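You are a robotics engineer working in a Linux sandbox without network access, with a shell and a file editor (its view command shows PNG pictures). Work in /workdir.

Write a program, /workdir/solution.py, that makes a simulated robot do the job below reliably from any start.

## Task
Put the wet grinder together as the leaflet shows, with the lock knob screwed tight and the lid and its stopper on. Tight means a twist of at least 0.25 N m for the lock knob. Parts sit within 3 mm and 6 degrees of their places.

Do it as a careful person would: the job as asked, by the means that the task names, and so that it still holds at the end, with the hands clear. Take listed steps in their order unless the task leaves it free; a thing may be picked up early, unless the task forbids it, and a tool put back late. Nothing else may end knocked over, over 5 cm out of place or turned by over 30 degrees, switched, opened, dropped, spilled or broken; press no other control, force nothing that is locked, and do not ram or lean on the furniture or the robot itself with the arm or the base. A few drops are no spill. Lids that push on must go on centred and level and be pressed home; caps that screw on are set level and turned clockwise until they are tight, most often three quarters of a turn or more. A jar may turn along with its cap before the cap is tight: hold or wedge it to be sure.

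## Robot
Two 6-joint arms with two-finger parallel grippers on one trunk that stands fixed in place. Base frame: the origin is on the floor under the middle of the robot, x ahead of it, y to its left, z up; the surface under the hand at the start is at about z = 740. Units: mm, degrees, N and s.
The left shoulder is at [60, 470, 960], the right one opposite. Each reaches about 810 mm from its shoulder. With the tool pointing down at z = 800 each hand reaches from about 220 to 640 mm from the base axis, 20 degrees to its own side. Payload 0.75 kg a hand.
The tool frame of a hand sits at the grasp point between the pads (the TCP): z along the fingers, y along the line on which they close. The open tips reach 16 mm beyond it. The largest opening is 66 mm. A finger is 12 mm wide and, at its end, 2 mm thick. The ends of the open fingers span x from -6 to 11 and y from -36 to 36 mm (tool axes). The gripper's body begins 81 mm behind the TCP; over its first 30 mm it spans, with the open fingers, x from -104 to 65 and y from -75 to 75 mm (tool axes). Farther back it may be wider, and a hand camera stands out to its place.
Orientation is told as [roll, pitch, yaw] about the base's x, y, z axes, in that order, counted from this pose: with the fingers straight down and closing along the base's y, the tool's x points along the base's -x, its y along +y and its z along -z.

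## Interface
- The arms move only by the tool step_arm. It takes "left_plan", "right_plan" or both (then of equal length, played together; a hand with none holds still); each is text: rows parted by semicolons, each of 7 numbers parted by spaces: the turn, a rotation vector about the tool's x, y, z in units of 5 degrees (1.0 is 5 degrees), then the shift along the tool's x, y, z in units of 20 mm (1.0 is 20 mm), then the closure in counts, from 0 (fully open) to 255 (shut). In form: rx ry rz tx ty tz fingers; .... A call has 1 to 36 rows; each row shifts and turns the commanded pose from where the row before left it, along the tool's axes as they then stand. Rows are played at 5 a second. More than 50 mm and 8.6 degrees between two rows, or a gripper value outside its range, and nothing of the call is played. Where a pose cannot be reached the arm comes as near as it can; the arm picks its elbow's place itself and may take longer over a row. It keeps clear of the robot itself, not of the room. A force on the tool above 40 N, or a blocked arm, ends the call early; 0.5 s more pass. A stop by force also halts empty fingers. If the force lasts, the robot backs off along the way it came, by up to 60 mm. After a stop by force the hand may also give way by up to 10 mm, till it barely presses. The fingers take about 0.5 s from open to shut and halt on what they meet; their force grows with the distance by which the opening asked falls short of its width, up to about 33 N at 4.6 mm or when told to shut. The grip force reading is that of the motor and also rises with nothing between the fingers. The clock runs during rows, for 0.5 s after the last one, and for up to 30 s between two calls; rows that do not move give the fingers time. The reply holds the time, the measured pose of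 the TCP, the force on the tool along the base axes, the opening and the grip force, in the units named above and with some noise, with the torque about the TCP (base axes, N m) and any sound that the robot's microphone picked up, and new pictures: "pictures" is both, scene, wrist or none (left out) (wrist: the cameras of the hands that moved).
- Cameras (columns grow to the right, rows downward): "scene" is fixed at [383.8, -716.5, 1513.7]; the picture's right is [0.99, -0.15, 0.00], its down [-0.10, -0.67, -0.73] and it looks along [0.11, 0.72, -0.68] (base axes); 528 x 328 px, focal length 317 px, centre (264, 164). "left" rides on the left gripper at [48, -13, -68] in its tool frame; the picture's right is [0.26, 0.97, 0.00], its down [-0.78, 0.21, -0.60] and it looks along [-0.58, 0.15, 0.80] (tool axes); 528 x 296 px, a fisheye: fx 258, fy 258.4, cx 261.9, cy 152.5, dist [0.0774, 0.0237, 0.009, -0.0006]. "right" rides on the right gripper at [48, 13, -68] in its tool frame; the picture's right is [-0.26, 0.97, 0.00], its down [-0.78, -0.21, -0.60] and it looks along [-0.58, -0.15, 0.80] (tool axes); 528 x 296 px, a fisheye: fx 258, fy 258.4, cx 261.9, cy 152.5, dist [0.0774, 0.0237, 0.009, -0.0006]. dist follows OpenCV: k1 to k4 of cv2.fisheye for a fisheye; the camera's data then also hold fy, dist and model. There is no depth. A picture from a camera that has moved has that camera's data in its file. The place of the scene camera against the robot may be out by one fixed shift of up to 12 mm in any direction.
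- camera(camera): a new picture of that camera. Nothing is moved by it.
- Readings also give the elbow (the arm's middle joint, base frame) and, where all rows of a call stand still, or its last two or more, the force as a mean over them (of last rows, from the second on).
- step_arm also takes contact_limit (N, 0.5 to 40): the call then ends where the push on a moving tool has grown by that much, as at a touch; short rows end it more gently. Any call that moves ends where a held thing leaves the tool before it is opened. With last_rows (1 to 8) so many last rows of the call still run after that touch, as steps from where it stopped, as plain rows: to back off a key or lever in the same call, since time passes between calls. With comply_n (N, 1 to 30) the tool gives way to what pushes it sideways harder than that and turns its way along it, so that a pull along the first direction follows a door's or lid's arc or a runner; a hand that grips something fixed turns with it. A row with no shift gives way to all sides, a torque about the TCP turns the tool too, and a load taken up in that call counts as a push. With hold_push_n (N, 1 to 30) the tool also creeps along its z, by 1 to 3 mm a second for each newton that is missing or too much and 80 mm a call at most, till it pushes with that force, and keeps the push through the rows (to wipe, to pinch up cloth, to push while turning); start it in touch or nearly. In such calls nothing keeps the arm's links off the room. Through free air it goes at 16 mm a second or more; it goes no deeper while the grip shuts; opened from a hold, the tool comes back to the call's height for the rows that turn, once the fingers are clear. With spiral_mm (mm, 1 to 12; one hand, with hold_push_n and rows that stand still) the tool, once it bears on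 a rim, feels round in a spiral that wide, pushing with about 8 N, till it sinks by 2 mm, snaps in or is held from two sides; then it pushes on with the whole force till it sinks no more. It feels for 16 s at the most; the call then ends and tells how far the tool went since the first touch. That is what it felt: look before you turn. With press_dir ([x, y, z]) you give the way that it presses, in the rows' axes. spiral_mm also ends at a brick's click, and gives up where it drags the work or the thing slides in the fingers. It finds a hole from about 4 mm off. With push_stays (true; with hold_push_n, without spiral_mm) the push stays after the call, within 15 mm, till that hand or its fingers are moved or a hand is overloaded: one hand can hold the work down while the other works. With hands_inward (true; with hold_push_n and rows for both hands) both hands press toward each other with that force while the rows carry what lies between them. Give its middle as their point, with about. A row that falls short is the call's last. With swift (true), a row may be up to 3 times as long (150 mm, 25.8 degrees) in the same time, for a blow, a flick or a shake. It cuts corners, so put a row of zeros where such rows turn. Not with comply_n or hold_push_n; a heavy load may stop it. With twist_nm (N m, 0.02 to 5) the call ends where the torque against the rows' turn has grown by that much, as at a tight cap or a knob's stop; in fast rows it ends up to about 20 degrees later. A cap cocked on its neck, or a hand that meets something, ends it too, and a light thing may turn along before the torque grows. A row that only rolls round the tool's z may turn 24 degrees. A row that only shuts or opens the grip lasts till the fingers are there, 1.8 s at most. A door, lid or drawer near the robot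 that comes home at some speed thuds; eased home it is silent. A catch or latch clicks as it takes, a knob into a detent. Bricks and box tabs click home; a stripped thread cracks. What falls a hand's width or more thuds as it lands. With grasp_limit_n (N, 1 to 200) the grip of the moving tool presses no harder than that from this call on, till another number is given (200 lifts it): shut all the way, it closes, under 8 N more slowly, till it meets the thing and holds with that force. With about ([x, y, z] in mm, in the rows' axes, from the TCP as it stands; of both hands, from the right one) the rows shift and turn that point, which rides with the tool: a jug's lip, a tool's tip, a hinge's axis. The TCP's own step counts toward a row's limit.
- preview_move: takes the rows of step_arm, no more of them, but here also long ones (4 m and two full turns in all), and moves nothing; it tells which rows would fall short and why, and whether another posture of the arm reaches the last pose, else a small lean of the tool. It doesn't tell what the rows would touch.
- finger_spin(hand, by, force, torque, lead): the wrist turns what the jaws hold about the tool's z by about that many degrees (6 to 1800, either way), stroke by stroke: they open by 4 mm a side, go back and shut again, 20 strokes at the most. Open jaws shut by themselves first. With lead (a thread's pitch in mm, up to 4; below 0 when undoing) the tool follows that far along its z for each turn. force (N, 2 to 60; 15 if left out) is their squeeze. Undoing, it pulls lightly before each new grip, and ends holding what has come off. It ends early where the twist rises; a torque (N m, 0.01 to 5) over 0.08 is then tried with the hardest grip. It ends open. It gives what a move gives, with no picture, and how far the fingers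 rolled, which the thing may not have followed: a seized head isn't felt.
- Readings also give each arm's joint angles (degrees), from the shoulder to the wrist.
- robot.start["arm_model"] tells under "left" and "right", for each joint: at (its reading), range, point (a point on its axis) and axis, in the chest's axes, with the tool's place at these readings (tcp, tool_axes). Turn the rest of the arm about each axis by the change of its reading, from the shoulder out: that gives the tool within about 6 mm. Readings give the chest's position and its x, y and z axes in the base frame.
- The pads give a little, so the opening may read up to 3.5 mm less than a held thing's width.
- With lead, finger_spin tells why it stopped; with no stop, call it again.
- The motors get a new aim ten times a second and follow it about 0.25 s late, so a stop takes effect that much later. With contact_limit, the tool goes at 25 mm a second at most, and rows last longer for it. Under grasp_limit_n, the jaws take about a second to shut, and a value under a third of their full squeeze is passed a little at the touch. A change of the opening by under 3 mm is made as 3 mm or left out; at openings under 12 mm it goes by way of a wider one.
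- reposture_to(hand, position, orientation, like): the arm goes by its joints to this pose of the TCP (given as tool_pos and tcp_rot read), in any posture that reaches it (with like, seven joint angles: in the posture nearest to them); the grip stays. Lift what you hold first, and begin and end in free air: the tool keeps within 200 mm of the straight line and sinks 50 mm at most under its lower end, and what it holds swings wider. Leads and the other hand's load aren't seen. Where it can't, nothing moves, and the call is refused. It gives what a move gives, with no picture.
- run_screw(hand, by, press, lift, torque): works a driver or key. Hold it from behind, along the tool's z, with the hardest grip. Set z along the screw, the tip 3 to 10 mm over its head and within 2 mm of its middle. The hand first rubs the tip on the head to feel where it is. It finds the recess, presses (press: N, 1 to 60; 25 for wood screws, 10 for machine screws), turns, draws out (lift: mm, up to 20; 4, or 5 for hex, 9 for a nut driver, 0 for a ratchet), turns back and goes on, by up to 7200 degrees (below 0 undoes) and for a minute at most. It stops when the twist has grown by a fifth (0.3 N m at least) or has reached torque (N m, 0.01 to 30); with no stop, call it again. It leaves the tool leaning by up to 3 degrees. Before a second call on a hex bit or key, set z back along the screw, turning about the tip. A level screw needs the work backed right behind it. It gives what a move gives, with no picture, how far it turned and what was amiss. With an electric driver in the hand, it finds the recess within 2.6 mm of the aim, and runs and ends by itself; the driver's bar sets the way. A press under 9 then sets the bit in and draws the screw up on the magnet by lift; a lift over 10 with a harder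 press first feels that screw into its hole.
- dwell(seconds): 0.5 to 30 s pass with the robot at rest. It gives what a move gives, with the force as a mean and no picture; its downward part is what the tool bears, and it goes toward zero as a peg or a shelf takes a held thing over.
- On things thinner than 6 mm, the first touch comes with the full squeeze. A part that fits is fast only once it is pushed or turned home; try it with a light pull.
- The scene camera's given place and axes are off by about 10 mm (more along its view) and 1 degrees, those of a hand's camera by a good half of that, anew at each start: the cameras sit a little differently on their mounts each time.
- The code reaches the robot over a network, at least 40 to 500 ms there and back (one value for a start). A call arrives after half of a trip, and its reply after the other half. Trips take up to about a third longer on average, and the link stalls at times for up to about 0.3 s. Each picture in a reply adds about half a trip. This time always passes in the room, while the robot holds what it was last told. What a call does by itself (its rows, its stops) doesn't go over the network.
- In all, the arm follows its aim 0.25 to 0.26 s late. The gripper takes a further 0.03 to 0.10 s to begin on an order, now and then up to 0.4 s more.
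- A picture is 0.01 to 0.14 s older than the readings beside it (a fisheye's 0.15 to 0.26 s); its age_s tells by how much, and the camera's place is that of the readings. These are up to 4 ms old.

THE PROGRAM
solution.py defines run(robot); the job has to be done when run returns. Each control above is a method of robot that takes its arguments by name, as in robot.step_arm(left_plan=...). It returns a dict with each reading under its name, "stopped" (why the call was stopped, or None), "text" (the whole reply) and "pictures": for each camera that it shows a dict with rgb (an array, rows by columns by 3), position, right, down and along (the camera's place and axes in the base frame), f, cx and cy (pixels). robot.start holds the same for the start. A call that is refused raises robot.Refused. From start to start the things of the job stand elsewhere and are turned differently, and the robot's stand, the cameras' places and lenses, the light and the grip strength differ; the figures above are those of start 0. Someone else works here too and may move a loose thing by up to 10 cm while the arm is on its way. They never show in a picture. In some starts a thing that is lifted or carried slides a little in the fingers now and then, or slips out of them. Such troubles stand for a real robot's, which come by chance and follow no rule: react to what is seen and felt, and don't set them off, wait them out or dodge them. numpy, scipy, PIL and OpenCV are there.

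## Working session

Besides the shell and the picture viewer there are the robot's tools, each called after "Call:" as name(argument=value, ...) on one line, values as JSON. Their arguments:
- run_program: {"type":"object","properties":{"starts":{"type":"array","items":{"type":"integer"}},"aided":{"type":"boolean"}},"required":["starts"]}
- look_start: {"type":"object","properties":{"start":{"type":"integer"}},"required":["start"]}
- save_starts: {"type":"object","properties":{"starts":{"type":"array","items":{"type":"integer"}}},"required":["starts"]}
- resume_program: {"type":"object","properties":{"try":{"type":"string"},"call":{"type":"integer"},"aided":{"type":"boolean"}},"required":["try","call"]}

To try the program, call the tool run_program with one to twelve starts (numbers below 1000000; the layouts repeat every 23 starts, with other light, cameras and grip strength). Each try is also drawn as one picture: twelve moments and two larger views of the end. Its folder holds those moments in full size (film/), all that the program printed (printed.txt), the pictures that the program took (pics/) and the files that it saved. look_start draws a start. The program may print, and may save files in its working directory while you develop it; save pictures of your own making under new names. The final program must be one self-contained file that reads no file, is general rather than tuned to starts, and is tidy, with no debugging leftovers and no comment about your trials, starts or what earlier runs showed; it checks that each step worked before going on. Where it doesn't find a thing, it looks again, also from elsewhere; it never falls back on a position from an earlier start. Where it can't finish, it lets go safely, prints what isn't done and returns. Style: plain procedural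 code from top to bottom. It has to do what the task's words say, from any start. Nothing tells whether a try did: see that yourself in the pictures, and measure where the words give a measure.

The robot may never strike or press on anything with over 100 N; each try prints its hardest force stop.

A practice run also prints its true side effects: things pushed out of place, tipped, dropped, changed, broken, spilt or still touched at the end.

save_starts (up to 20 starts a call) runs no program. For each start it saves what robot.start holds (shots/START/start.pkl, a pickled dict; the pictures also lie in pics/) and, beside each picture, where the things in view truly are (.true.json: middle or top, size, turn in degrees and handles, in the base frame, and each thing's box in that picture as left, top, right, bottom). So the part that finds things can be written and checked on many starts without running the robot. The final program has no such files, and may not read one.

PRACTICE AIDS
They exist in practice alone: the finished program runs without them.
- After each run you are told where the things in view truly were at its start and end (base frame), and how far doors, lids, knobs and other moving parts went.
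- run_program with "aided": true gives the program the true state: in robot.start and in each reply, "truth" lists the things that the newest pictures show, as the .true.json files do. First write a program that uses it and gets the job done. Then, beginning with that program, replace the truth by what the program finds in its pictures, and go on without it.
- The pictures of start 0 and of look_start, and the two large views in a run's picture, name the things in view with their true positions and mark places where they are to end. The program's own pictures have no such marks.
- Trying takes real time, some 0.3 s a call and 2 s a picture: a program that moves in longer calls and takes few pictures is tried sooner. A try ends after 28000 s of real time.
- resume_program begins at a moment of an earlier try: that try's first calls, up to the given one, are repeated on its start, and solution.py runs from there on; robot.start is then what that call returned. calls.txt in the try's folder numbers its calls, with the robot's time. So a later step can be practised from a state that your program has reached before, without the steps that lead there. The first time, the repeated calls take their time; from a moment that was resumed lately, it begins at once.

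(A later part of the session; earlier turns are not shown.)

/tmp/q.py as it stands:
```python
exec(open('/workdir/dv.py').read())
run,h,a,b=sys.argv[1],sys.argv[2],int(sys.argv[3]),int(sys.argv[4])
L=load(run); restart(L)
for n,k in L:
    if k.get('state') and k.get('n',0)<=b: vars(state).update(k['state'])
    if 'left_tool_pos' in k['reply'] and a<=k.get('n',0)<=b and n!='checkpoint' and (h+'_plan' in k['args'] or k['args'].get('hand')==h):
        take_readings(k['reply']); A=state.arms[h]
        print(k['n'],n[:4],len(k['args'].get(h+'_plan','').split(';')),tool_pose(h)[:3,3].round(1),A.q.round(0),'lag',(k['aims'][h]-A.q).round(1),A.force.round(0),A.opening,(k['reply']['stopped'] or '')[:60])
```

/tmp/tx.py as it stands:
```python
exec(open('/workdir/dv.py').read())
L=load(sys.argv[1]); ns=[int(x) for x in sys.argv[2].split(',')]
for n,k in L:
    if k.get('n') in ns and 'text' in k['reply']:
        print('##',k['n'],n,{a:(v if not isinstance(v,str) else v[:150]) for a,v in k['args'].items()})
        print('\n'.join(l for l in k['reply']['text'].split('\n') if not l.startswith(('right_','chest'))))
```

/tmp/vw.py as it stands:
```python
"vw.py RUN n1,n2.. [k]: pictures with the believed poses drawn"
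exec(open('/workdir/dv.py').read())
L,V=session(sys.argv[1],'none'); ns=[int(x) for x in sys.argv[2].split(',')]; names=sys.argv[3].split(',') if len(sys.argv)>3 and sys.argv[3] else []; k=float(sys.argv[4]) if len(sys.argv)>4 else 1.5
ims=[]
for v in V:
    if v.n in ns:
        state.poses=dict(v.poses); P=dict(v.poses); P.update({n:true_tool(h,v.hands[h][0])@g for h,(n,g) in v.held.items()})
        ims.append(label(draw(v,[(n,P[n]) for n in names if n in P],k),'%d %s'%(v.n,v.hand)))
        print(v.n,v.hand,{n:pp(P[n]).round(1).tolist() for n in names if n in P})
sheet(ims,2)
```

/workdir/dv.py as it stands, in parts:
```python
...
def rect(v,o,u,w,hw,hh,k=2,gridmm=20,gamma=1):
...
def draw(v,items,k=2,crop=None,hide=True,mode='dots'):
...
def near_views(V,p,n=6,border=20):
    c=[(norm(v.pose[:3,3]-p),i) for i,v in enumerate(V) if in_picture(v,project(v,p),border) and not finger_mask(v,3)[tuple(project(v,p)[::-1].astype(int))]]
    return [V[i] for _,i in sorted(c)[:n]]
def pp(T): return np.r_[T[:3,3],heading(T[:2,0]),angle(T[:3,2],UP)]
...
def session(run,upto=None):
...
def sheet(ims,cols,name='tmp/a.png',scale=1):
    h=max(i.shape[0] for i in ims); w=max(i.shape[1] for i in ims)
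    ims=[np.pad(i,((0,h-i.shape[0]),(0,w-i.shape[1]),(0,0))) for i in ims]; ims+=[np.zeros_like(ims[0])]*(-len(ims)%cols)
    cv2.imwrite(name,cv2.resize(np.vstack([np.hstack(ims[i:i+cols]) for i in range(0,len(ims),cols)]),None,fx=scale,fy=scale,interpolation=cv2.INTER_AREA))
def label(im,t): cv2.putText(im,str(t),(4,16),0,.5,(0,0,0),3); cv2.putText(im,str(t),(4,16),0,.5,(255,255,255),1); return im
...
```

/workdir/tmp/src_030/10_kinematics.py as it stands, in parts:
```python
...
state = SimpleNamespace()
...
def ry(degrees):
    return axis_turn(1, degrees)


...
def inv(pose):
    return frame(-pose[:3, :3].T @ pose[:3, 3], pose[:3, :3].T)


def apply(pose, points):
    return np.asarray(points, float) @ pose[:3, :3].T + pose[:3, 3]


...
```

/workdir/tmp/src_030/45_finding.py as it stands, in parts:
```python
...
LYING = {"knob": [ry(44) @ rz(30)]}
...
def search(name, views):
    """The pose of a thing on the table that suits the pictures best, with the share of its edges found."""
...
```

```bash
cd /workdir; export OMP_NUM_THREADS=1; python3 /tmp/vw.py 030_start44 1010,1026,1049,1067 knob,board 1.4; cp tmp/a.png tmp/b.png; python3 /tmp/q.py 030_start44 right 1008 1023;  python3 /tmp/vw.py 030_start34 460,469,472,476 'wiper 1' 1.4
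```

```text
1010 right {'knob': [300.7, -144.8, 797.5, 40.1, 0.2], 'board': [392.6, -256.0, 738.5, 0.2, 0.6]}
1026 left {'knob': [302.2, -145.7, 748.0, 40.0, 0.0], 'board': [392.6, -256.0, 738.5, 0.2, 0.6]}
1049 right {'knob': [306.4, -147.2, 755.0, 47.0, 43.9], 'board': [392.6, -256.0, 738.5, 0.2, 0.6]}
1067 right {'knob': [301.8, -146.5, 797.0, 99.9, 0.1], 'board': [392.6, -256.0, 738.5, 0.2, 0.6]}
1008 repo 1 [ 438.7 -398.1  820.5] [ 11.  21. 111.  -3.  50.  -8.] lag [-0.  -0.8 -0.4 -0.   0.1  0. ] [ 1.  2. -0.] 36.9 
1009 step 9 [ 301.8 -144.4  820.9] [ 54.  24. 105.  -3.  53.  32.] lag [ 0.1 -0.5 -0.6  0.1 -0.1  0.1] [-4. -6.  0.] 36.9 
1010 step 2 [ 302.  -144.1  820.9] [ 54.  24. 105.  -3.  53.  32.] lag [ 0.1 -0.5 -0.6  0.1  0.   0.2] [-4. -6.  1.] 36.9 
1011 step 3 [ 303.6 -144.8  785.4] [ 54.  28. 107.  -3.  47.  33.] lag [-0.4 -0.3 -0.1  0.1  0.1 -0.1] [1. 0. 3.] 36.9 
1012 step 1 [ 302.4 -146.   781.3] [ 54.  29. 106.  -3.  47.  33.] lag [-0.  -0.5 -0.1  0.1 -0.2 -0.2] [ 0. -0.  2.] 36.9 
1013 step 1 [ 303.2 -145.   780.1] [ 54.  29. 107.  -3.  46.  33.] lag [ 0.  -0.1 -0.1  0.1 -0.2 -0.4] [2. 2. 3.] 36.9 
1014 step 1 [ 303.1 -145.1  777.6] [ 54.  29. 107.  -3.  46.  32.] lag [-0.  -0.2 -0.2  0.2 -0.  -0.3] [-0.  1.  4.] 36.9 
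1015 step 1 [ 303.3 -145.1  776.2] [ 54.  30. 107.  -3.  46.  32.] lag [ 0.  -0.1 -0.1  0.2 -0.2 -0.3] [-0.  0.  6.] 36.9 
1016 step 1 [ 303.4 -145.   776.2] [ 54.  30. 107.  -3.  46.  32.] lag [ 0.   0.2 -0.2  0.1 -0.4 -0.1] [-1. -2. 12.] 36.9 
1017 step 3 [ 302.4 -145.6  776.2] [ 54.  30. 107.  -3.  46.  32.] lag [-0.1 -0.9 -0.4  0.  -0.3 -0.1] [-3. -4.  0.] 36.9 
1018 step 3 [ 302.9 -145.7  776.4] [ 54.  30. 106.  -3.  46.  33.] lag [-0.1 -0.9 -0.4  0.2 -0.3 -0.2] [-2. -2. -1.] 62.9 
1019 repo 1 [ 303.2 -145.3  776.4] [ 54.  30. 106.  -3.  46.  33.] lag [-0.  -0.9 -0.4  0.1  0.1 -0.1] [ 2.  2. -1.] 62.9 
1020 step 5 [ 302.9 -146.2  824.1] [ 54.  24. 105.  -3.  53.  33.] lag [ 0.2 -1.8 -0.9  0.2  0.2 -0.3] [-0. -2. -5.] 62.9 
1021 repo 1 [ 303.6 -146.1  825. ] [ 54.  24. 105.  -3.  53.  33.] lag [ 0.  -0.8 -0.5  0.1  0.1  0. ] [ 0. -0.  0.] 62.9 
1022 step 11 [ 300.2 -398.3 1081.5] [ 18. -24. 110.  -3.  90.   0.] lag [-0.7 -0.8 -0.1  0.1  0.1 -0.6] [5. 3. 3.] 62.9 
460 right {'wiper 1': [388.7, -319.5, 747.5, -90.4, 0.1]}
469 right {'wiper 1': [389.5, -319.4, 795.1, -90.4, 0.1]}
472 right {'wiper 1': [299.8, -30.2, 1042.3, -100.1, 29.6]}
476 left {'wiper 1': [299.8, -29.1, 1044.4, -100.1, 29.0]}
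```

View /workdir/tmp/b.png

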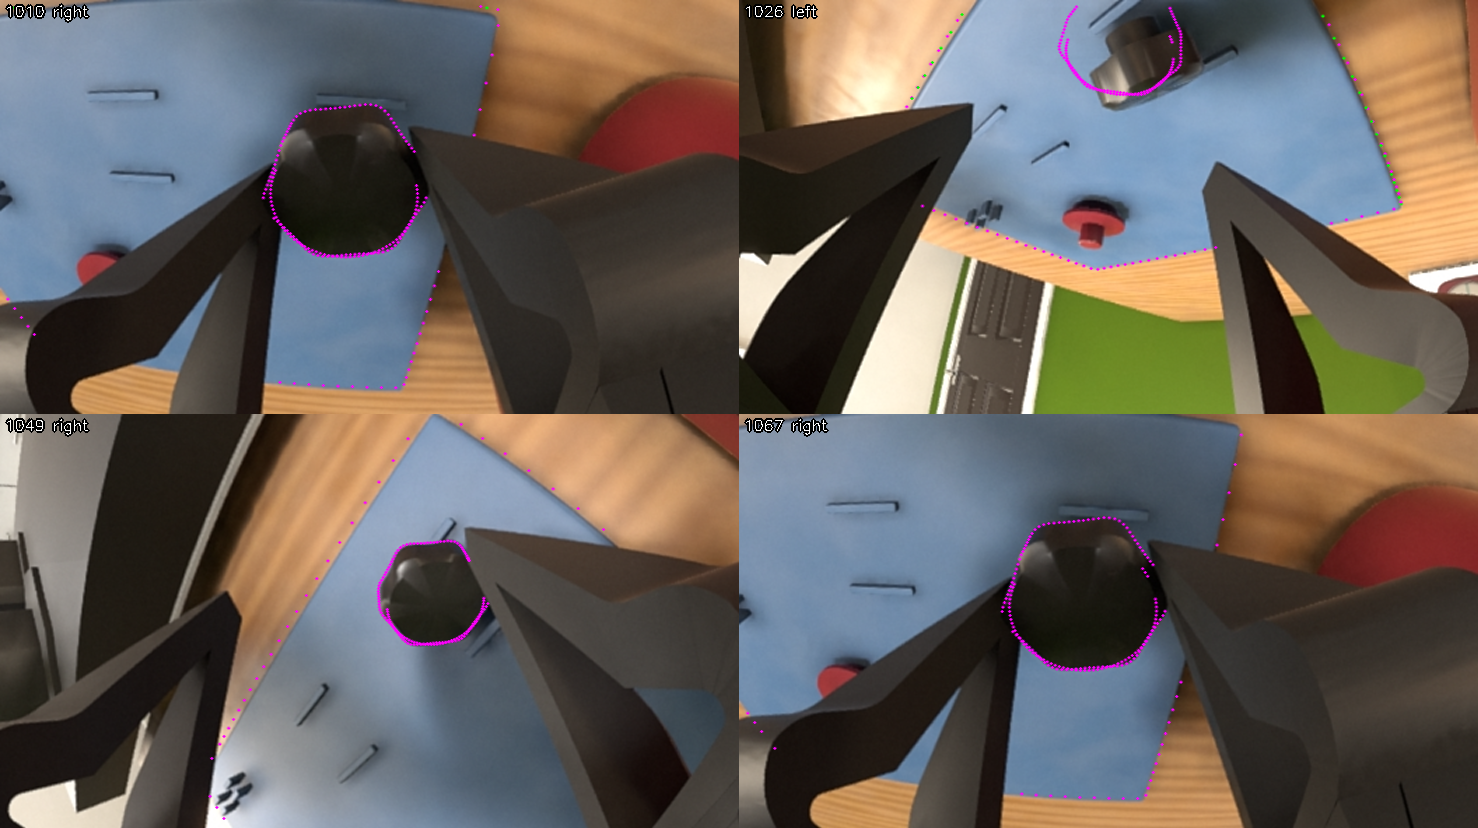

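View /workdir/tmp/a.png

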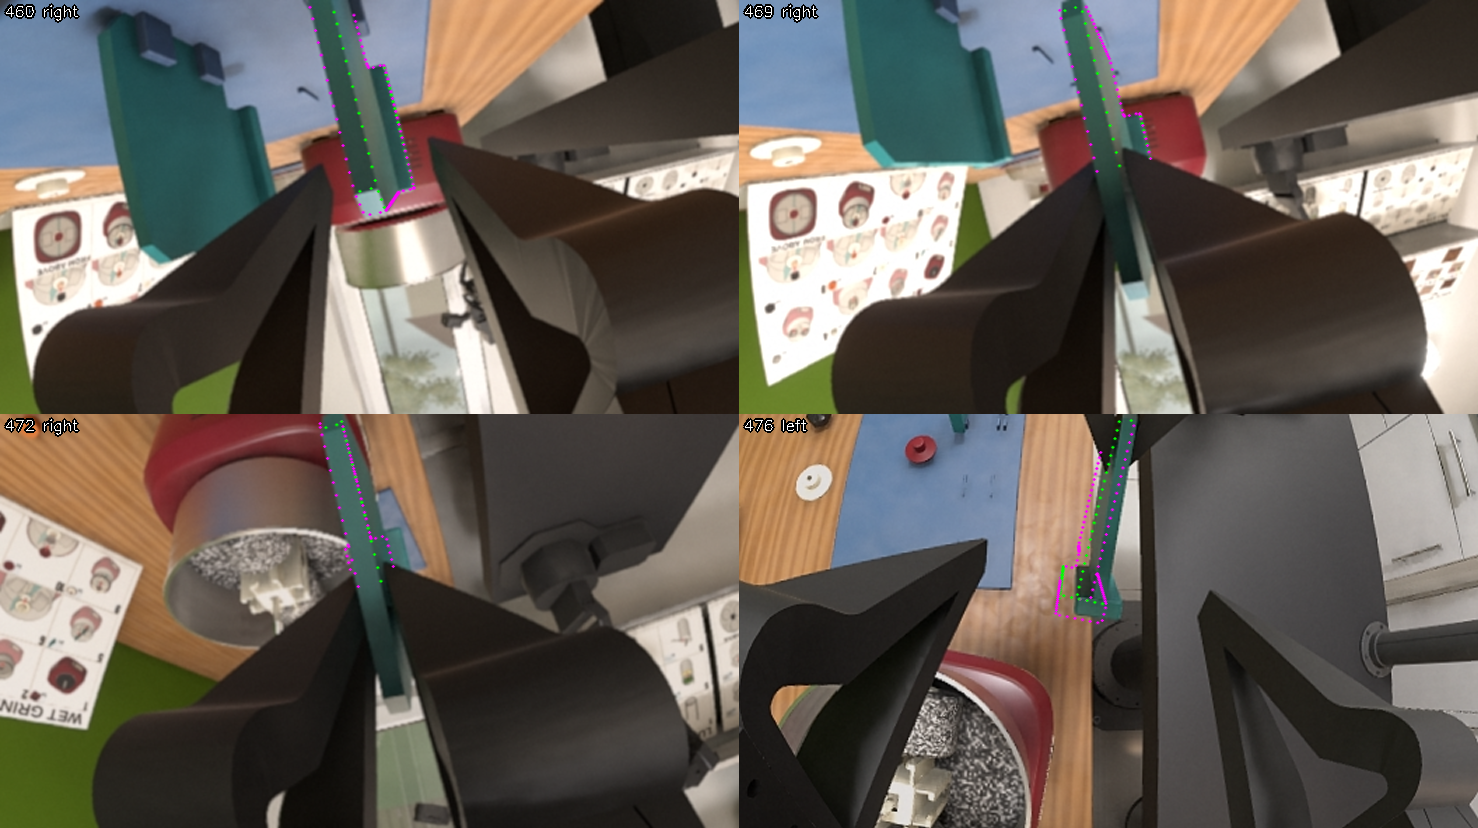

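```bash
cd /workdir; for r in runs/026* runs/027* runs/030*; do echo $r; grep "wiper . in \(hand_over\|measure_grasp by r:\)" $r/printed.txt | head -12 | awk '{printf "%s%s:%s ", substr($6,1,1),$8,$9} END{print ""}' | sed 's/:://g; s/::/:/g'; done; grep -h "wiper . in measure_grasp by r:" runs/027*/printed.txt runs/030_start{22,38,39}/printed.txt | cut -c1-100
```

```text
runs/026_start1

runs/026_start2

runs/026_start3
mr0.37 mr0.45 hl0.42 hl0.43 mr0.33 mr0.49 hl0.30 hl0.28 
runs/026_start4
mr0.48 mr0.34 hl0.49 hl0.46 mr0.29 mr0.27 hl0.36 hl0.30 
runs/027_start28
mr0.38 mr0.29 hl0.59 hl0.49 mr0.36 mr0.17 hl0.39 hl0.34 
runs/027_start29
mr0.33 mr0.29 hl0.51 hl0.49 mr0.49 mr0.49 hl0.27 hl0.33 
runs/027_start30
mr0.30 mr0.21 hl0.57 hl0.49 mr0.30 mr0.21 hl0.37 hl0.32 
runs/027_start31
mr0.41 mr0.34 hl0.44 hl0.46 mr0.33 mr0.25 hl0.34 hl0.29 
runs/027_start32

runs/027_start33
mr0.31 mr0.29 hl0.34 hl0.31 
runs/030_start22
mr0.46 mr0.24 hl0.10 mr0.24 hl0.19 hl0.13 mr0.25 hl0.18 hl0.14 mr0.25 hl0.18 hl0.17 
runs/030_start34
mr0.36 mr0.24 hl0.11 mr0.27 hl0.11 mr0.27 hl0.10 mr0.26 hl0.10 mr0.26 hl0.11 mr0.54 
runs/030_start36

runs/030_start38
mr0.29 mr0.38 hl0.16 hl0.15 mr0.36 mr0.21 hl0.38 hl0.34 
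runs/030_start39
mr0.28 mr0.17 hl0.27 hl0.25 mr0.31 mr0.13 hl0.22 hl0.24 
runs/030_start44
mr0.49 mr0.29 hl0.46 hl0.39 mr0.62 mr0.56 hl0.28 hl0.31 
   [572] fit wiper 1 in measure_grasp by r: 0.38 d [ 0.3 -0.1 -0.6  0.1  0.4  0.5]
   [575] fit wiper 1 in measure_grasp by r: 0.29 d [ 0.1  0.1 -0.1 -0.1  0.2  0.1]
   [659] fit wiper 2 in measure_grasp by r: 0.36 d [-1.  -0.1  0.3 -0.3  1.   0.4]
   [662] fit wiper 2 in measure_grasp by r: 0.17 d [-0.5 -0.1 -0.2  0.   0.6  0.1]
   [515] fit wiper 1 in measure_grasp by r: 0.33 d [ 0.5 -3.   0.   4.8  0.4  1.4]
   [518] fit wiper 1 in measure_grasp by r: 0.29 d [-0.1  3.5 -0.6 -4.8 -0.1 -0.7]
   [605] fit wiper 2 in measure_grasp by r: 0.49 d [-1.1 -2.5 -0.3  3.8 -1.1  2.3]
   [608] fit wiper 2 in measure_grasp by r: 0.49 d [ 0.1 -0.2 -0.3 -0.1  0.1  0.4]
   [456] fit wiper 1 in measure_grasp by r: 0.30 d [ 0.6  0.2 -0.6 -0.5  0.6  0.3]
   [459] fit wiper 1 in measure_grasp by r: 0.21 d [-0.2 -0.2  0.1  0.4 -0.2  0. ]
   [542] fit wiper 2 in measure_grasp by r: 0.30 d [-0.9 -0.1  0.1 -0.2  0.4  0.3]
   [545] fit wiper 2 in measure_grasp by r: 0.21 d [ 0.3 -0.1  0.1 -0.   0.6  0.2]
   [446] fit wiper 1 in measure_grasp by r: 0.41 d [ 0.5 -0.  -0.3  0.1  0.4  0.5]
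   [449] fit wiper 1 in measure_grasp by r: 0.34 d [-0.1  0.  -0.  -0.1 -0.2  0. ]
   [521] fit wiper 2 in measure_grasp by r: 0.33 d [-0.6 -0.2  0.3  0.   1.1  0.6]
   [524] fit wiper 2 in measure_grasp by r: 0.25 d [ 0.1 -0.1 -0.  -0.2  0.5  0.4]
   [444] fit wiper 1 in measure_grasp by r: 0.31 d [ 0.6 -0.  -0.5 -0.1  0.5  0.3]
   [447] fit wiper 1 in measure_grasp by r: 0.29 d [ 0.3  0.  -0.4 -0.   0.3  0.2]
   [513] fit wiper 1 in measure_grasp by r: 0.46 d [-0.4 -3.5 -0.3  4.7 -0.9  2.4]
   [516] fit wiper 1 in measure_grasp by r: 0.24 d [ 1.2 -0.   0.1 -0.1  1.   0.5]
   [532] fit wiper 1 in measure_grasp by r: 0.24 d [ 0.  -0.  -0.1 -0.  -0.1  0.1]
   [550] fit wiper 1 in measure_grasp by r: 0.25 d [ 0.1  0.   0.  -0.   0.   0.1]
   [568] fit wiper 1 in measure_grasp by r: 0.25 d [-0.  -0.   0.   0.  -0.1 -0. ]
   [646] fit wiper 2 in measure_grasp by r: 0.39 d [-0.7 -0.1  0.3 -0.1  1.   0.4]
   [649] fit wiper 2 in measure_grasp by r: 0.17 d [-0.  -0.1 -0.   0.1 -0.3  0.2]
   [495] fit wiper 1 in measure_grasp by r: 0.29 d [ 1.4  0.3  0.3  0.2  2.3 -0.9]
   [498] fit wiper 1 in measure_grasp by r: 0.38 d [ 1.7 -0.1  0.2  0.6  2.6 -0.4]
   [585] fit wiper 2 in measure_grasp by r: 0.36 d [-0.8 -0.   0.3 -0.2  0.9  0.3]
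   [588] fit wiper 2 in measure_grasp by r: 0.21 d [ 0.2 -0.1  0.  -0.1  0.1  0.3]
   [495] fit wiper 1 in measure_grasp by r: 0.28 d [ 0.2 -0.6 -1.3 -0.  -0.3 -0.4]
   [498] fit wiper 1 in measure_grasp by r: 0.17 d [ 0.6 -0.  -0.2 -0.   0.7 -0.1]
   [617] fit wiper 2 in measure_grasp by r: 0.31 d [-0.3 -0.5 -1.   0.  -0.7 -0.6]
   [620] fit wiper 2 in measure_grasp by r: 0.13 d [ 1.1  0.   0.1 -0.   1.3 -0.3]
```

```bash
cd /workdir; export OMP_NUM_THREADS=1; python3 /tmp/q.py 030_start36 right 276 300; python3 /tmp/q.py 030_start36 right 438 456;  python3 /tmp/tx.py 030_start36 286,453 | cut -c1-300 | head -30; python3 /tmp/vw.py 030_start36 278,291,295,299,440,462 'roller 1,roller 2,board' 1.3
```

```text
276 step 2 [ 412.3 -244.2  863.4] [ 35.  17. 108.  -8.  47.  42.] lag [-0.1 -0.5  0.2  0.  -0.2  0.1] [1. 2. 4.] 65.9 
277 step 3 [ 412.1 -243.4  833.5] [ 36.  20. 109.  -9.  42.  43.] lag [ 0.2 -0.3 -0.   0.   0.   0.3] [ 1. -0.  3.] 65.9 
278 step 2 [ 412.  -243.4  833.1] [ 36.  20. 109.  -9.  42.  43.] lag [ 0.2 -0.4 -0.1  0.   0.1  0.4] [2. 0. 2.] 65.9 
279 step 1 [ 409.2 -243.8  827.5] [ 36.  21. 109.  -9.  42.  43.] lag [-0.1 -0.3 -0.2 -0.2  0.1  0.4] [-0. -1.  2.] 65.9 
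280 step 1 [ 410.2 -245.   822.4] [ 36.  22. 109.  -9.  42.  44.] lag [ 0.1 -0.3 -0.2 -0.1 -0.3  0.2] [-0. -1.  3.] 65.9 
281 step 1 [ 412.2 -243.8  818.9] [ 36.  22. 109. -10.  40.  45.] lag [-0.  -0.4  0.1  0.3 -0.4 -0.3] [1. 0. 3.] 65.9 
282 step 1 [ 411.1 -243.9  814.6] [ 36.  23. 110. -10.  40.  45.] lag [-0.  -0.4  0.1  0.4 -0.3 -0.4] [1. 1. 3.] 65.9 
283 step 1 [ 410.3 -243.3  813. ] [ 36.  23. 110.  -9.  39.  44.] lag [ 0.  -0.4 -0.  -0.1 -0.1  0.1] [-0.  0.  2.] 65.9 
284 step 3 [ 409.8 -243.6  812.9] [ 36.  23. 110.  -9.  39.  44.] lag [-0.  -0.4 -0.1  0.2 -0.2 -0.1] [0. 1. 3.] 49.7 
285 step 4 [ 409.8 -243.6  812.9] [ 36.  23. 110.  -9.  39.  44.] lag [-0.  -0.4 -0.1  0.2 -0.2 -0.1] [0. 0. 3.] 49.7 
286 step 6 [ 412.9 -242.   868.9] [ 36.  16. 107.  -8.  48.  43.] lag [-0.1 -1.6 -0.9  0.3 -0.1 -0.4] [-1. -1.  1.] 0.0 stopped in row 6 (right hand): the held thing left the tool;
289 repo 1 [ 413.1 -241.7  869.1] [ 36.  16. 107.  -8.  47.  42.] lag [ 0.  -0.9 -0.5 -0.1  0.1  0.1] [0. 0. 0.] 0.0 
290 step 4 [ 413.3 -241.7  869.1] [ 36.  16. 107.  -8.  47.  43.] lag [ 0.  -0.8 -0.6 -0.   0.2  0. ] [1. 1. 0.] 0.0 
291 repo 1 [ 413.3 -241.7  869.1] [ 36.  16. 107.  -8.  47.  43.] lag [ 0.  -0.8 -0.6 -0.   0.   0. ] [ 0. -1.  1.] 0.0 
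292 step 7 [ 387.7 -193.3  989.4] [40. 15. 84.  0. 81. 82.] lag [ 0.3 -1.6 -1.1  0.   0.1  0.4] [ 1. -1. -5.] 0.0 
293 step 2 [ 387.4 -193.2  989.9] [40. 15. 84.  0. 81. 82.] lag [ 0.3 -1.6 -1.  -0.1 -0.   0.4] [ 1.  0. -5.] 0.0 
294 repo 1 [ 387.7 -193.3  990.2] [40. 15. 84.  0. 81. 82.] lag [-0.  -0.9 -0.7  0.1  0.1 -0. ] [-2. -2. -2.] 0.0 
295 step 16 [ 373.5 -278.4  990.7] [ 31.   3. 100.  -0.  76. -31.] lag [-0.1 -1.4 -0.1  0.1  0.1 -0.4] [7. 5. 1.] 0.0 
296 step 2 [ 373.3 -278.5  990.6] [ 31.   3. 100.  -0.  76. -32.] lag [-0.1 -1.4 -0.1 -0.   0.  -0.2] [7. 6. 2.] 0.0 
297 repo 1 [ 373.3 -278.6  990.5] [ 31.   3. 100.  -0.  76. -32.] lag [ 0.  -0.8 -0.7 -0.   0.1  0. ] [-1. -0. -2.] 0.0 
298 step 24 [ 467.  -273.2  985.7] [ 13.  20.  83.  30.  81. 109.] lag [-0.3 -0.4 -1.1  0.5  0.2  0.5] [-9. -2. -2.] 0.0 
299 step 2 [ 467.3 -272.9  986. ] [ 13.  20.  83.  30.  81. 110.] lag [-0.3 -0.4 -1.   0.4  0.1  0.1] [-9. -2. -2.] 0.0 
300 repo 1 [ 467.7 -273.1  986.5] [ 13.  20.  82.  30.  82. 110.] lag [ 0.1 -1.1 -0.4  0.2 -0.1 -0. ] [-4. -1. -2.] 0.0 
438 step 2 [ 388.1 -313.8  862.6] [ 30.   6. 124. -14.  36.   4.] lag [ 0.2 -0.3 -0.  -0.2 -0.4  0.3] [ 0. -1.  3.] 65.6 
439 step 5 [ 387.4 -312.7  833.1] [ 32.  11. 127. -22.  31.  16.] lag [ 0.3 -0.  -0.1 -0.1 -0.   0.5] [1. 0. 4.] 65.6 
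440 step 2 [ 387.2 -312.7  833. ] [ 32.  11. 127. -22.  31.  16.] lag [ 0.2 -0.  -0.2  0.1  0.   0.4] [2. 0. 4.] 65.6 
441 step 3 [ 390.7 -304.1  841.8] [ 40.  12. 126. -45.  38.  56.] lag [ 0.3 -0.2 -1.1 -0.4  0.6  0.6] [-4. -5.  1.] 65.6 
442 step 1 [ 378.1 -307.1  830.3] [ 41.  15. 124. -40.  43.  52.] lag [ 0.2 -0.  -1.1  0.2  0.4 -0.6] [-4. -5.  1.] 65.6 
443 step 1 [ 378.9 -307.5  830.9] [ 41.  15. 123. -40.  44.  52.] lag [-0.  -0.1 -1.2  0.3  0.3 -0.7] [-5. -4.  1.] 65.6 
444 step 1 [ 380.8 -306.1  826.9] [ 41.  16. 123. -40.  44.  53.] lag [-0.  -0.2 -0.9 -0.4 -0.3  0.4] [-6. -4.  4.] 65.6 
445 step 1 [ 381.7 -303.2  824.5] [ 42.  17. 123. -41.  43.  54.] lag [-0.2  0.2 -0.8 -0.1  0.3 -0.2] [-6. -3.  7.] 65.6 
446 step 1 [ 381.7 -302.5  823.4] [ 42.  17. 123. -41.  43.  53.] lag [-0.6  0.4  0.2 -0.2  0.2 -0.1] [-3.  1.  9.] 65.6 
447 step 1 [ 379.8 -303.2  812.9] [ 42.  18. 123. -42.  42.  55.] lag [-1.  -0.1  0.2 -0.  -0.  -0.3] [1. 3. 3.] 65.9 
448 step 1 [ 379.3 -303.6  811.5] [ 42.  18. 123. -42.  41.  55.] lag [-1.3 -0.2  0.2  0.2  0.2 -0.6] [-1.  4.  3.] 65.9 
449 step 1 [ 378.7 -304.3  810.1] [ 41.  19. 123. -41.  41.  55.] lag [-1.5 -0.3  0.2 -0.2  0.6 -0.3] [-1.  5.  2.] 65.9 
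450 step 1 [ 379.1 -304.8  810.4] [ 41.  19. 123. -42.  41.  55.] lag [-1.6 -1.3  0.1 -0.3  0.7 -0.3] [ 3.  9. -5.] 65.9 
451 step 3 [ 380.7 -308.2  812.7] [ 41.  18. 123. -41.  41.  55.] lag [-1.1 -0.9  0.1 -0.5  0.5 -0. ] [0. 3. 1.] 45.6 
452 step 4 [ 380.6 -308.2  812.7] [ 41.  18. 123. -41.  41.  54.] lag [-1.  -0.9  0.1 -0.5  0.6  0.1] [1. 4. 0.] 45.6 
453 step 6 [ 382.8 -307.3  838.4] [ 41.  14. 123. -39.  45.  50.] lag [-0.2 -5.3 -2.2  2.7  4.3 -4.4] [1. 0. 0.] 0.0 stopped in row 3 (right hand): the held thing left the tool;
456 repo 1 [ 382.7 -307.4  838.3] [ 41.  14. 123. -39.  45.  51.] lag [ 0.  -0.7 -0.5 -0.2  0.1  0. ] [ 0. -0. -0.] 0.0 
## 286 step_arm {'right_plan': '-0.29376 -0.43151 0.02073 -0.66080 0.33390 -1.05168 255; -0.00244 -0.00544 0.00232 -0.09906 0.00621 -0.47250 255; -0.00263 -0.00592 0.00259 -0.10957 0'}
t: 411.2
left_tool_pos: [299.9, 397.8, 1080.9]
left_tcp_rot: [-2.3, -6.0, -15.7]
left_ft_force: [2.2, -1.1, 1.6]
left_wrist_torque: [0.03, 0.14, 0.05]
left_opening: 52.1
left_grip_force: 0.1
left_joint angles: [14.8, -24.4, 0.0, 110.2, 2.4, 88.2, -1.1]
left_elbow: [-6.7, 488.0, 1258.0]
right joints allow a turn about the tool's z of: [130.0, -210.0]
stopped in row 6 (right hand): the held thing left the tool; the commanded pose is now the measured one
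## 453 step_arm {'right_plan': '-0.21974 -0.36174 0.02746 -0.56833 0.17696 -0.70549 255; -0.00864 -0.02847 0.01225 -0.17090 -0.17238 -0.44604 255; -0.00149 -0.01098 0.00292 -0.14503 '}
t: 809.7
left_tool_pos: [299.2, 397.1, 1080.3]
left_tcp_rot: [-2.1, -5.5, -16.2]
left_ft_force: [2.5, -1.0, 2.3]
left_wrist_torque: [-0.05, 0.11, 0.08]
left_opening: 52.1
left_grip_force: 0.0
left_joint angles: [15.2, -24.1, 0.0, 110.1, 2.2, 88.5, -1.1]
left_elbow: [-6.1, 488.0, 1258.0]
right joints allow a turn about the tool's z of: [120.0, -220.0]
stopped in row 3 (right hand): the held thing left the tool; the commanded pose is now the measured one
278 right {'roller 1': [409.0, -244.2, 782.0, 88.3, 0.1], 'roller 2': [411.8, -139.3, 782.2, 88.3, 0.1], 'board': [480.5, -255.5, 739.3, -1.9, 0.7]}
299 right {'roller 2': [411.8, -139.3, 782.2, 88.3, 0.1], 'board': [480.5, -255.5, 739.3, -1.9, 0.7]}
440 right {'roller 1': [392.8, -316.1, 782.6, 121.7, 17.2], 'roller 2': [411.8, -139.3, 782.2, 88.3, 0.1], 'board': [480.5, -255.5, 739.3, -1.9, 0.7]}
```

View /workdir/tmp/a.png

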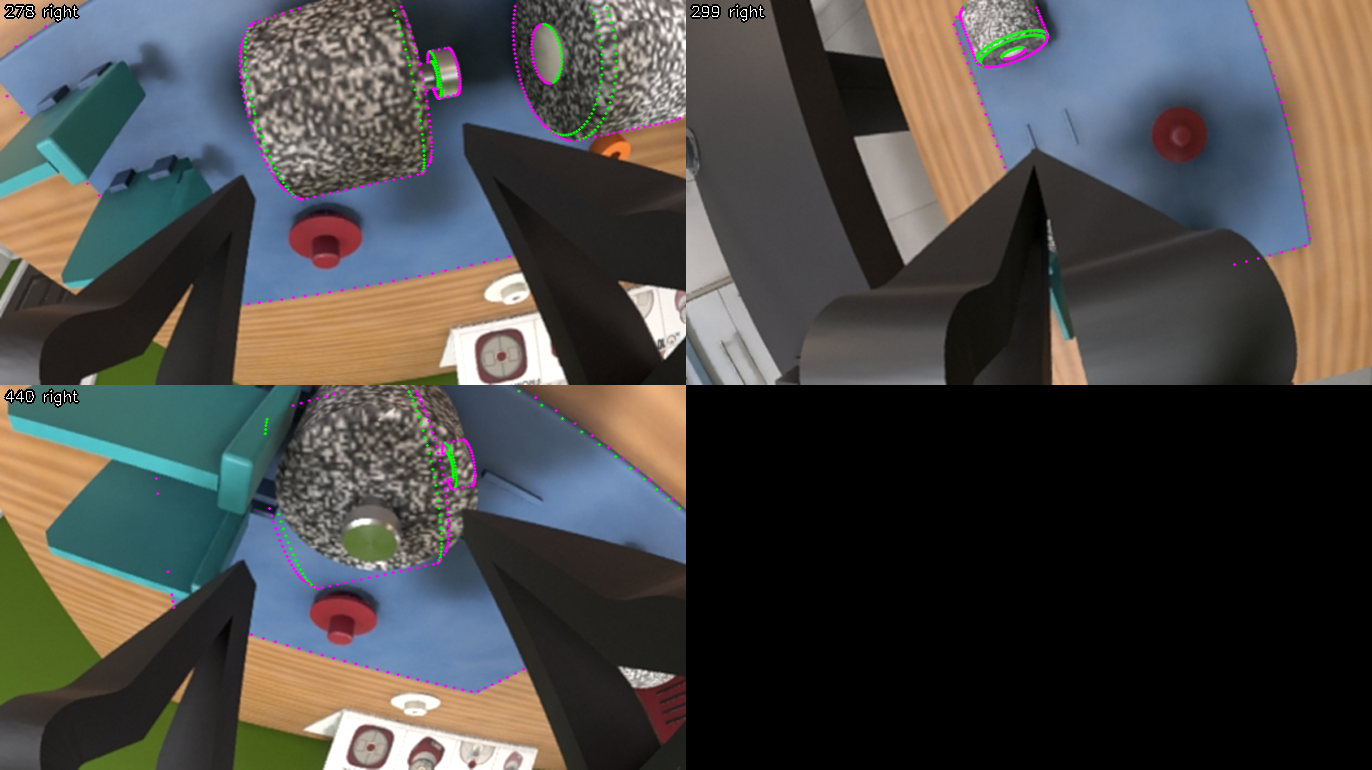

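```bash
cd /workdir; export OMP_NUM_THREADS=1; cat > /tmp/t1.py <<'EOF'
exec(open('/workdir/dv.py').read())
L,V=session('030_start36','none')
W=[v for v in V if 290<v.n<441]; state.poses=dict(W[0].poses)
LYING['roller']=[ry(-90)]
for name,vs in (('first3',W[:3]),('all',W)):
    P,q=search('roller 1',vs); print(name,pp(P),P[:3,0],q)
N=near_views(W,P[:3,3],6)
sheet([label(draw(v,[('roller 1',P),('wiper 1',state.poses['wiper 1']),('wiper 2',state.poses['wiper 2'])],2,crop=(440,330)),v.n) for v in N],3)
EOF
python3 /tmp/t1.py; sed -n 128,140p runs/030_start39/printed.txt | cut -c1-150; grep -h -B1 "slipped" runs/02[5-7]*/printed.txt | cut -c1-120
```

```text
first3 [ 388.49 -310.21  773.24  131.83   90.01] [-0.  0.  1.] 0.45531465097140067
all [ 388.31 -310.38  772.94 -160.35   90.82] [-0.01 -0.01  1.  ] 0.369618948787192
   error [ 0.85 -0.78 -0.6 ] views 66 apart
== wiper 1 lined up: call 528 t 782 cpu 90 wall 1513
   [536] at 52 aside [0. 0.] miss [-0.1  0.1 -1.9 -0.8 -1.2  0. ] short 0.0 push -2.4
   [552] on: height 5.8 push 6.4 [-0.64 -0.7  -5.76  0.39 -0.15 -0.07]
   [556] on: height 4.2 push 11.4 [-0.35  1.38 -4.24  0.35  0.23  0.09]
Trouble: the wiper 1 stays 4 mm too high.
== trouble 556: call 556 t 808 cpu 90 wall 1580
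   [574] fit wiper 1 in measure_grasp by rrl: 0.28 d [ 0.2 -0.2  5.1  0.   0.8 -0.1]
   [574] fit wiper 1 in misplacement by r: 0.22 d [ 0.5  0.1 -0.4  0.   0.   0. ]
   [574] fit holder in misplacement by r: 0.27 d [-0.2  1.   0.7  0.  -0.   0. ]
   [574] fit wiper 1 in misplacement by r: 0.37 d [-0.1 -0.  -0.  -0.  -0.  -0. ]
   [574] fit holder in misplacement by r: 0.27 d [-1.1  0.7  0.6 -0.  -0.   0. ]
   [574] fit wiper 1 in misplacement by l: 0.21 d [ 0.  -0.9 -0.2  0.   0.  -0. ]
   [218] stopped: stopped in row 6 (left hand): the held thing left the tool; the commanded pose is now the measured one
Trouble: the holder slipped out of the left hand.
--
   [351] stopped: stopped in row 6 (right hand): the held thing left the tool; the commanded pose is now the measured on
Trouble: the roller 2 slipped out of the right hand.
```

View /workdir/tmp/a.png

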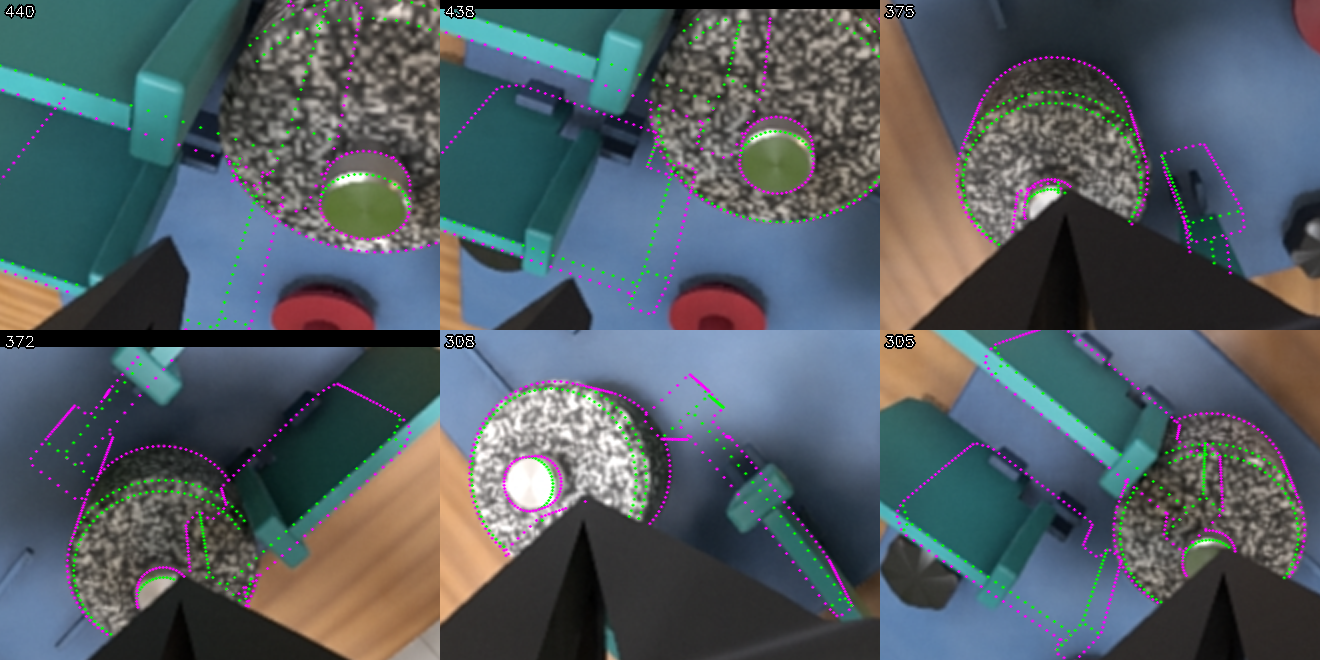

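```bash
cd /workdir; export OMP_NUM_THREADS=1; cat > /tmp/t1.py <<'EOF'
exec(open('/workdir/dv.py').read())
L,V=session('030_start44','none')
B=state.poses['board']; ims=[]
W=[v for v in V if v.n>900]
for c,z in (((-71,70),8),((-70,-110),8),((-70,-110),20)):
    p=apply(B,(*c,z)); 
    for v in near_views(W,p,40,60)[::9][:3]:
        ims.append(label(rect(v,p,B[:3,0],B[:3,1],60,80,2,20),'%d %s z%d'%(v.n,c,z)))
sheet(ims,5,'tmp/b.png')
for n in ('roller 1','roller 2','wiper 1','wiper 2'): print(n,pp(inv(B)@V[27].poses[n]))
EOF
python3 /tmp/t1.py; grep "wiper . in hand_over" runs/030_start38/printed.txt runs/030_start39/printed.txt | cut -c1-130;  python3 /tmp/vw.py 030_start38 502,504,592,594 'wiper 1,wiper 2' 1.4
```

```text
roller 1 [-71.68   8.95  42.86  90.04   0.57]
roller 2 [-72.08 114.03  43.89  90.09   0.55]
wiper 1 [-39.68 -69.51   8.96 -89.96   0.57]
wiper 2 [-99.6  -69.76   8.44 -90.03   0.56]
runs/030_start38/printed.txt:   [502] fit wiper 1 in hand_over by l: 0.16 d [ 1.5  0.3 -0.6 -0.1  0.3 -0.4]
runs/030_start38/printed.txt:   [504] fit wiper 1 in hand_over by l: 0.15 d [-0.9 -0.  -1.   0.1  1.1 -0.3]
runs/030_start38/printed.txt:   [592] fit wiper 2 in hand_over by l: 0.38 d [-0.1 -0.6  0.5  0.1 -0.5  0.1]
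runs/030_start38/printed.txt:   [594] fit wiper 2 in hand_over by l: 0.34 d [ 0.   0.2  0.9  0.1 -0.2  0.1]
runs/030_start39/printed.txt:   [502] fit wiper 1 in hand_over by l: 0.27 d [-0.3 -0.7 -0.1 -0.1  0.  -0.5]
runs/030_start39/printed.txt:   [504] fit wiper 1 in hand_over by l: 0.25 d [-0.6 -0.4  0.4 -0.1 -0.1 -0.1]
runs/030_start39/printed.txt:   [624] fit wiper 2 in hand_over by l: 0.22 d [ 0.1  0.2 -0.7 -0.2  0.2 -0.9]
runs/030_start39/printed.txt:   [626] fit wiper 2 in hand_over by l: 0.24 d [-0.7 -0.7 -0.5 -0.2 -0.1 -0.5]
502 left {'wiper 1': [303.3, -32.4, 1042.0, -100.6, 32.2], 'wiper 2': [453.6, -282.6, 747.8, -90.1, 0.1]}
504 left {'wiper 1': [303.2, -32.1, 1042.7, -100.6, 32.1], 'wiper 2': [453.6, -282.6, 747.8, -90.1, 0.1]}
592 left {'wiper 1': [441.7, 169.6, 894.2, -160.6, 0.2], 'wiper 2': [299.2, -30.4, 1044.8, -100.1, 29.7]}
594 left {'wiper 1': [441.7, 169.6, 894.2, -160.6, 0.2], 'wiper 2': [299.2, -30.4, 1045.4, -100.1, 29.7]}
```

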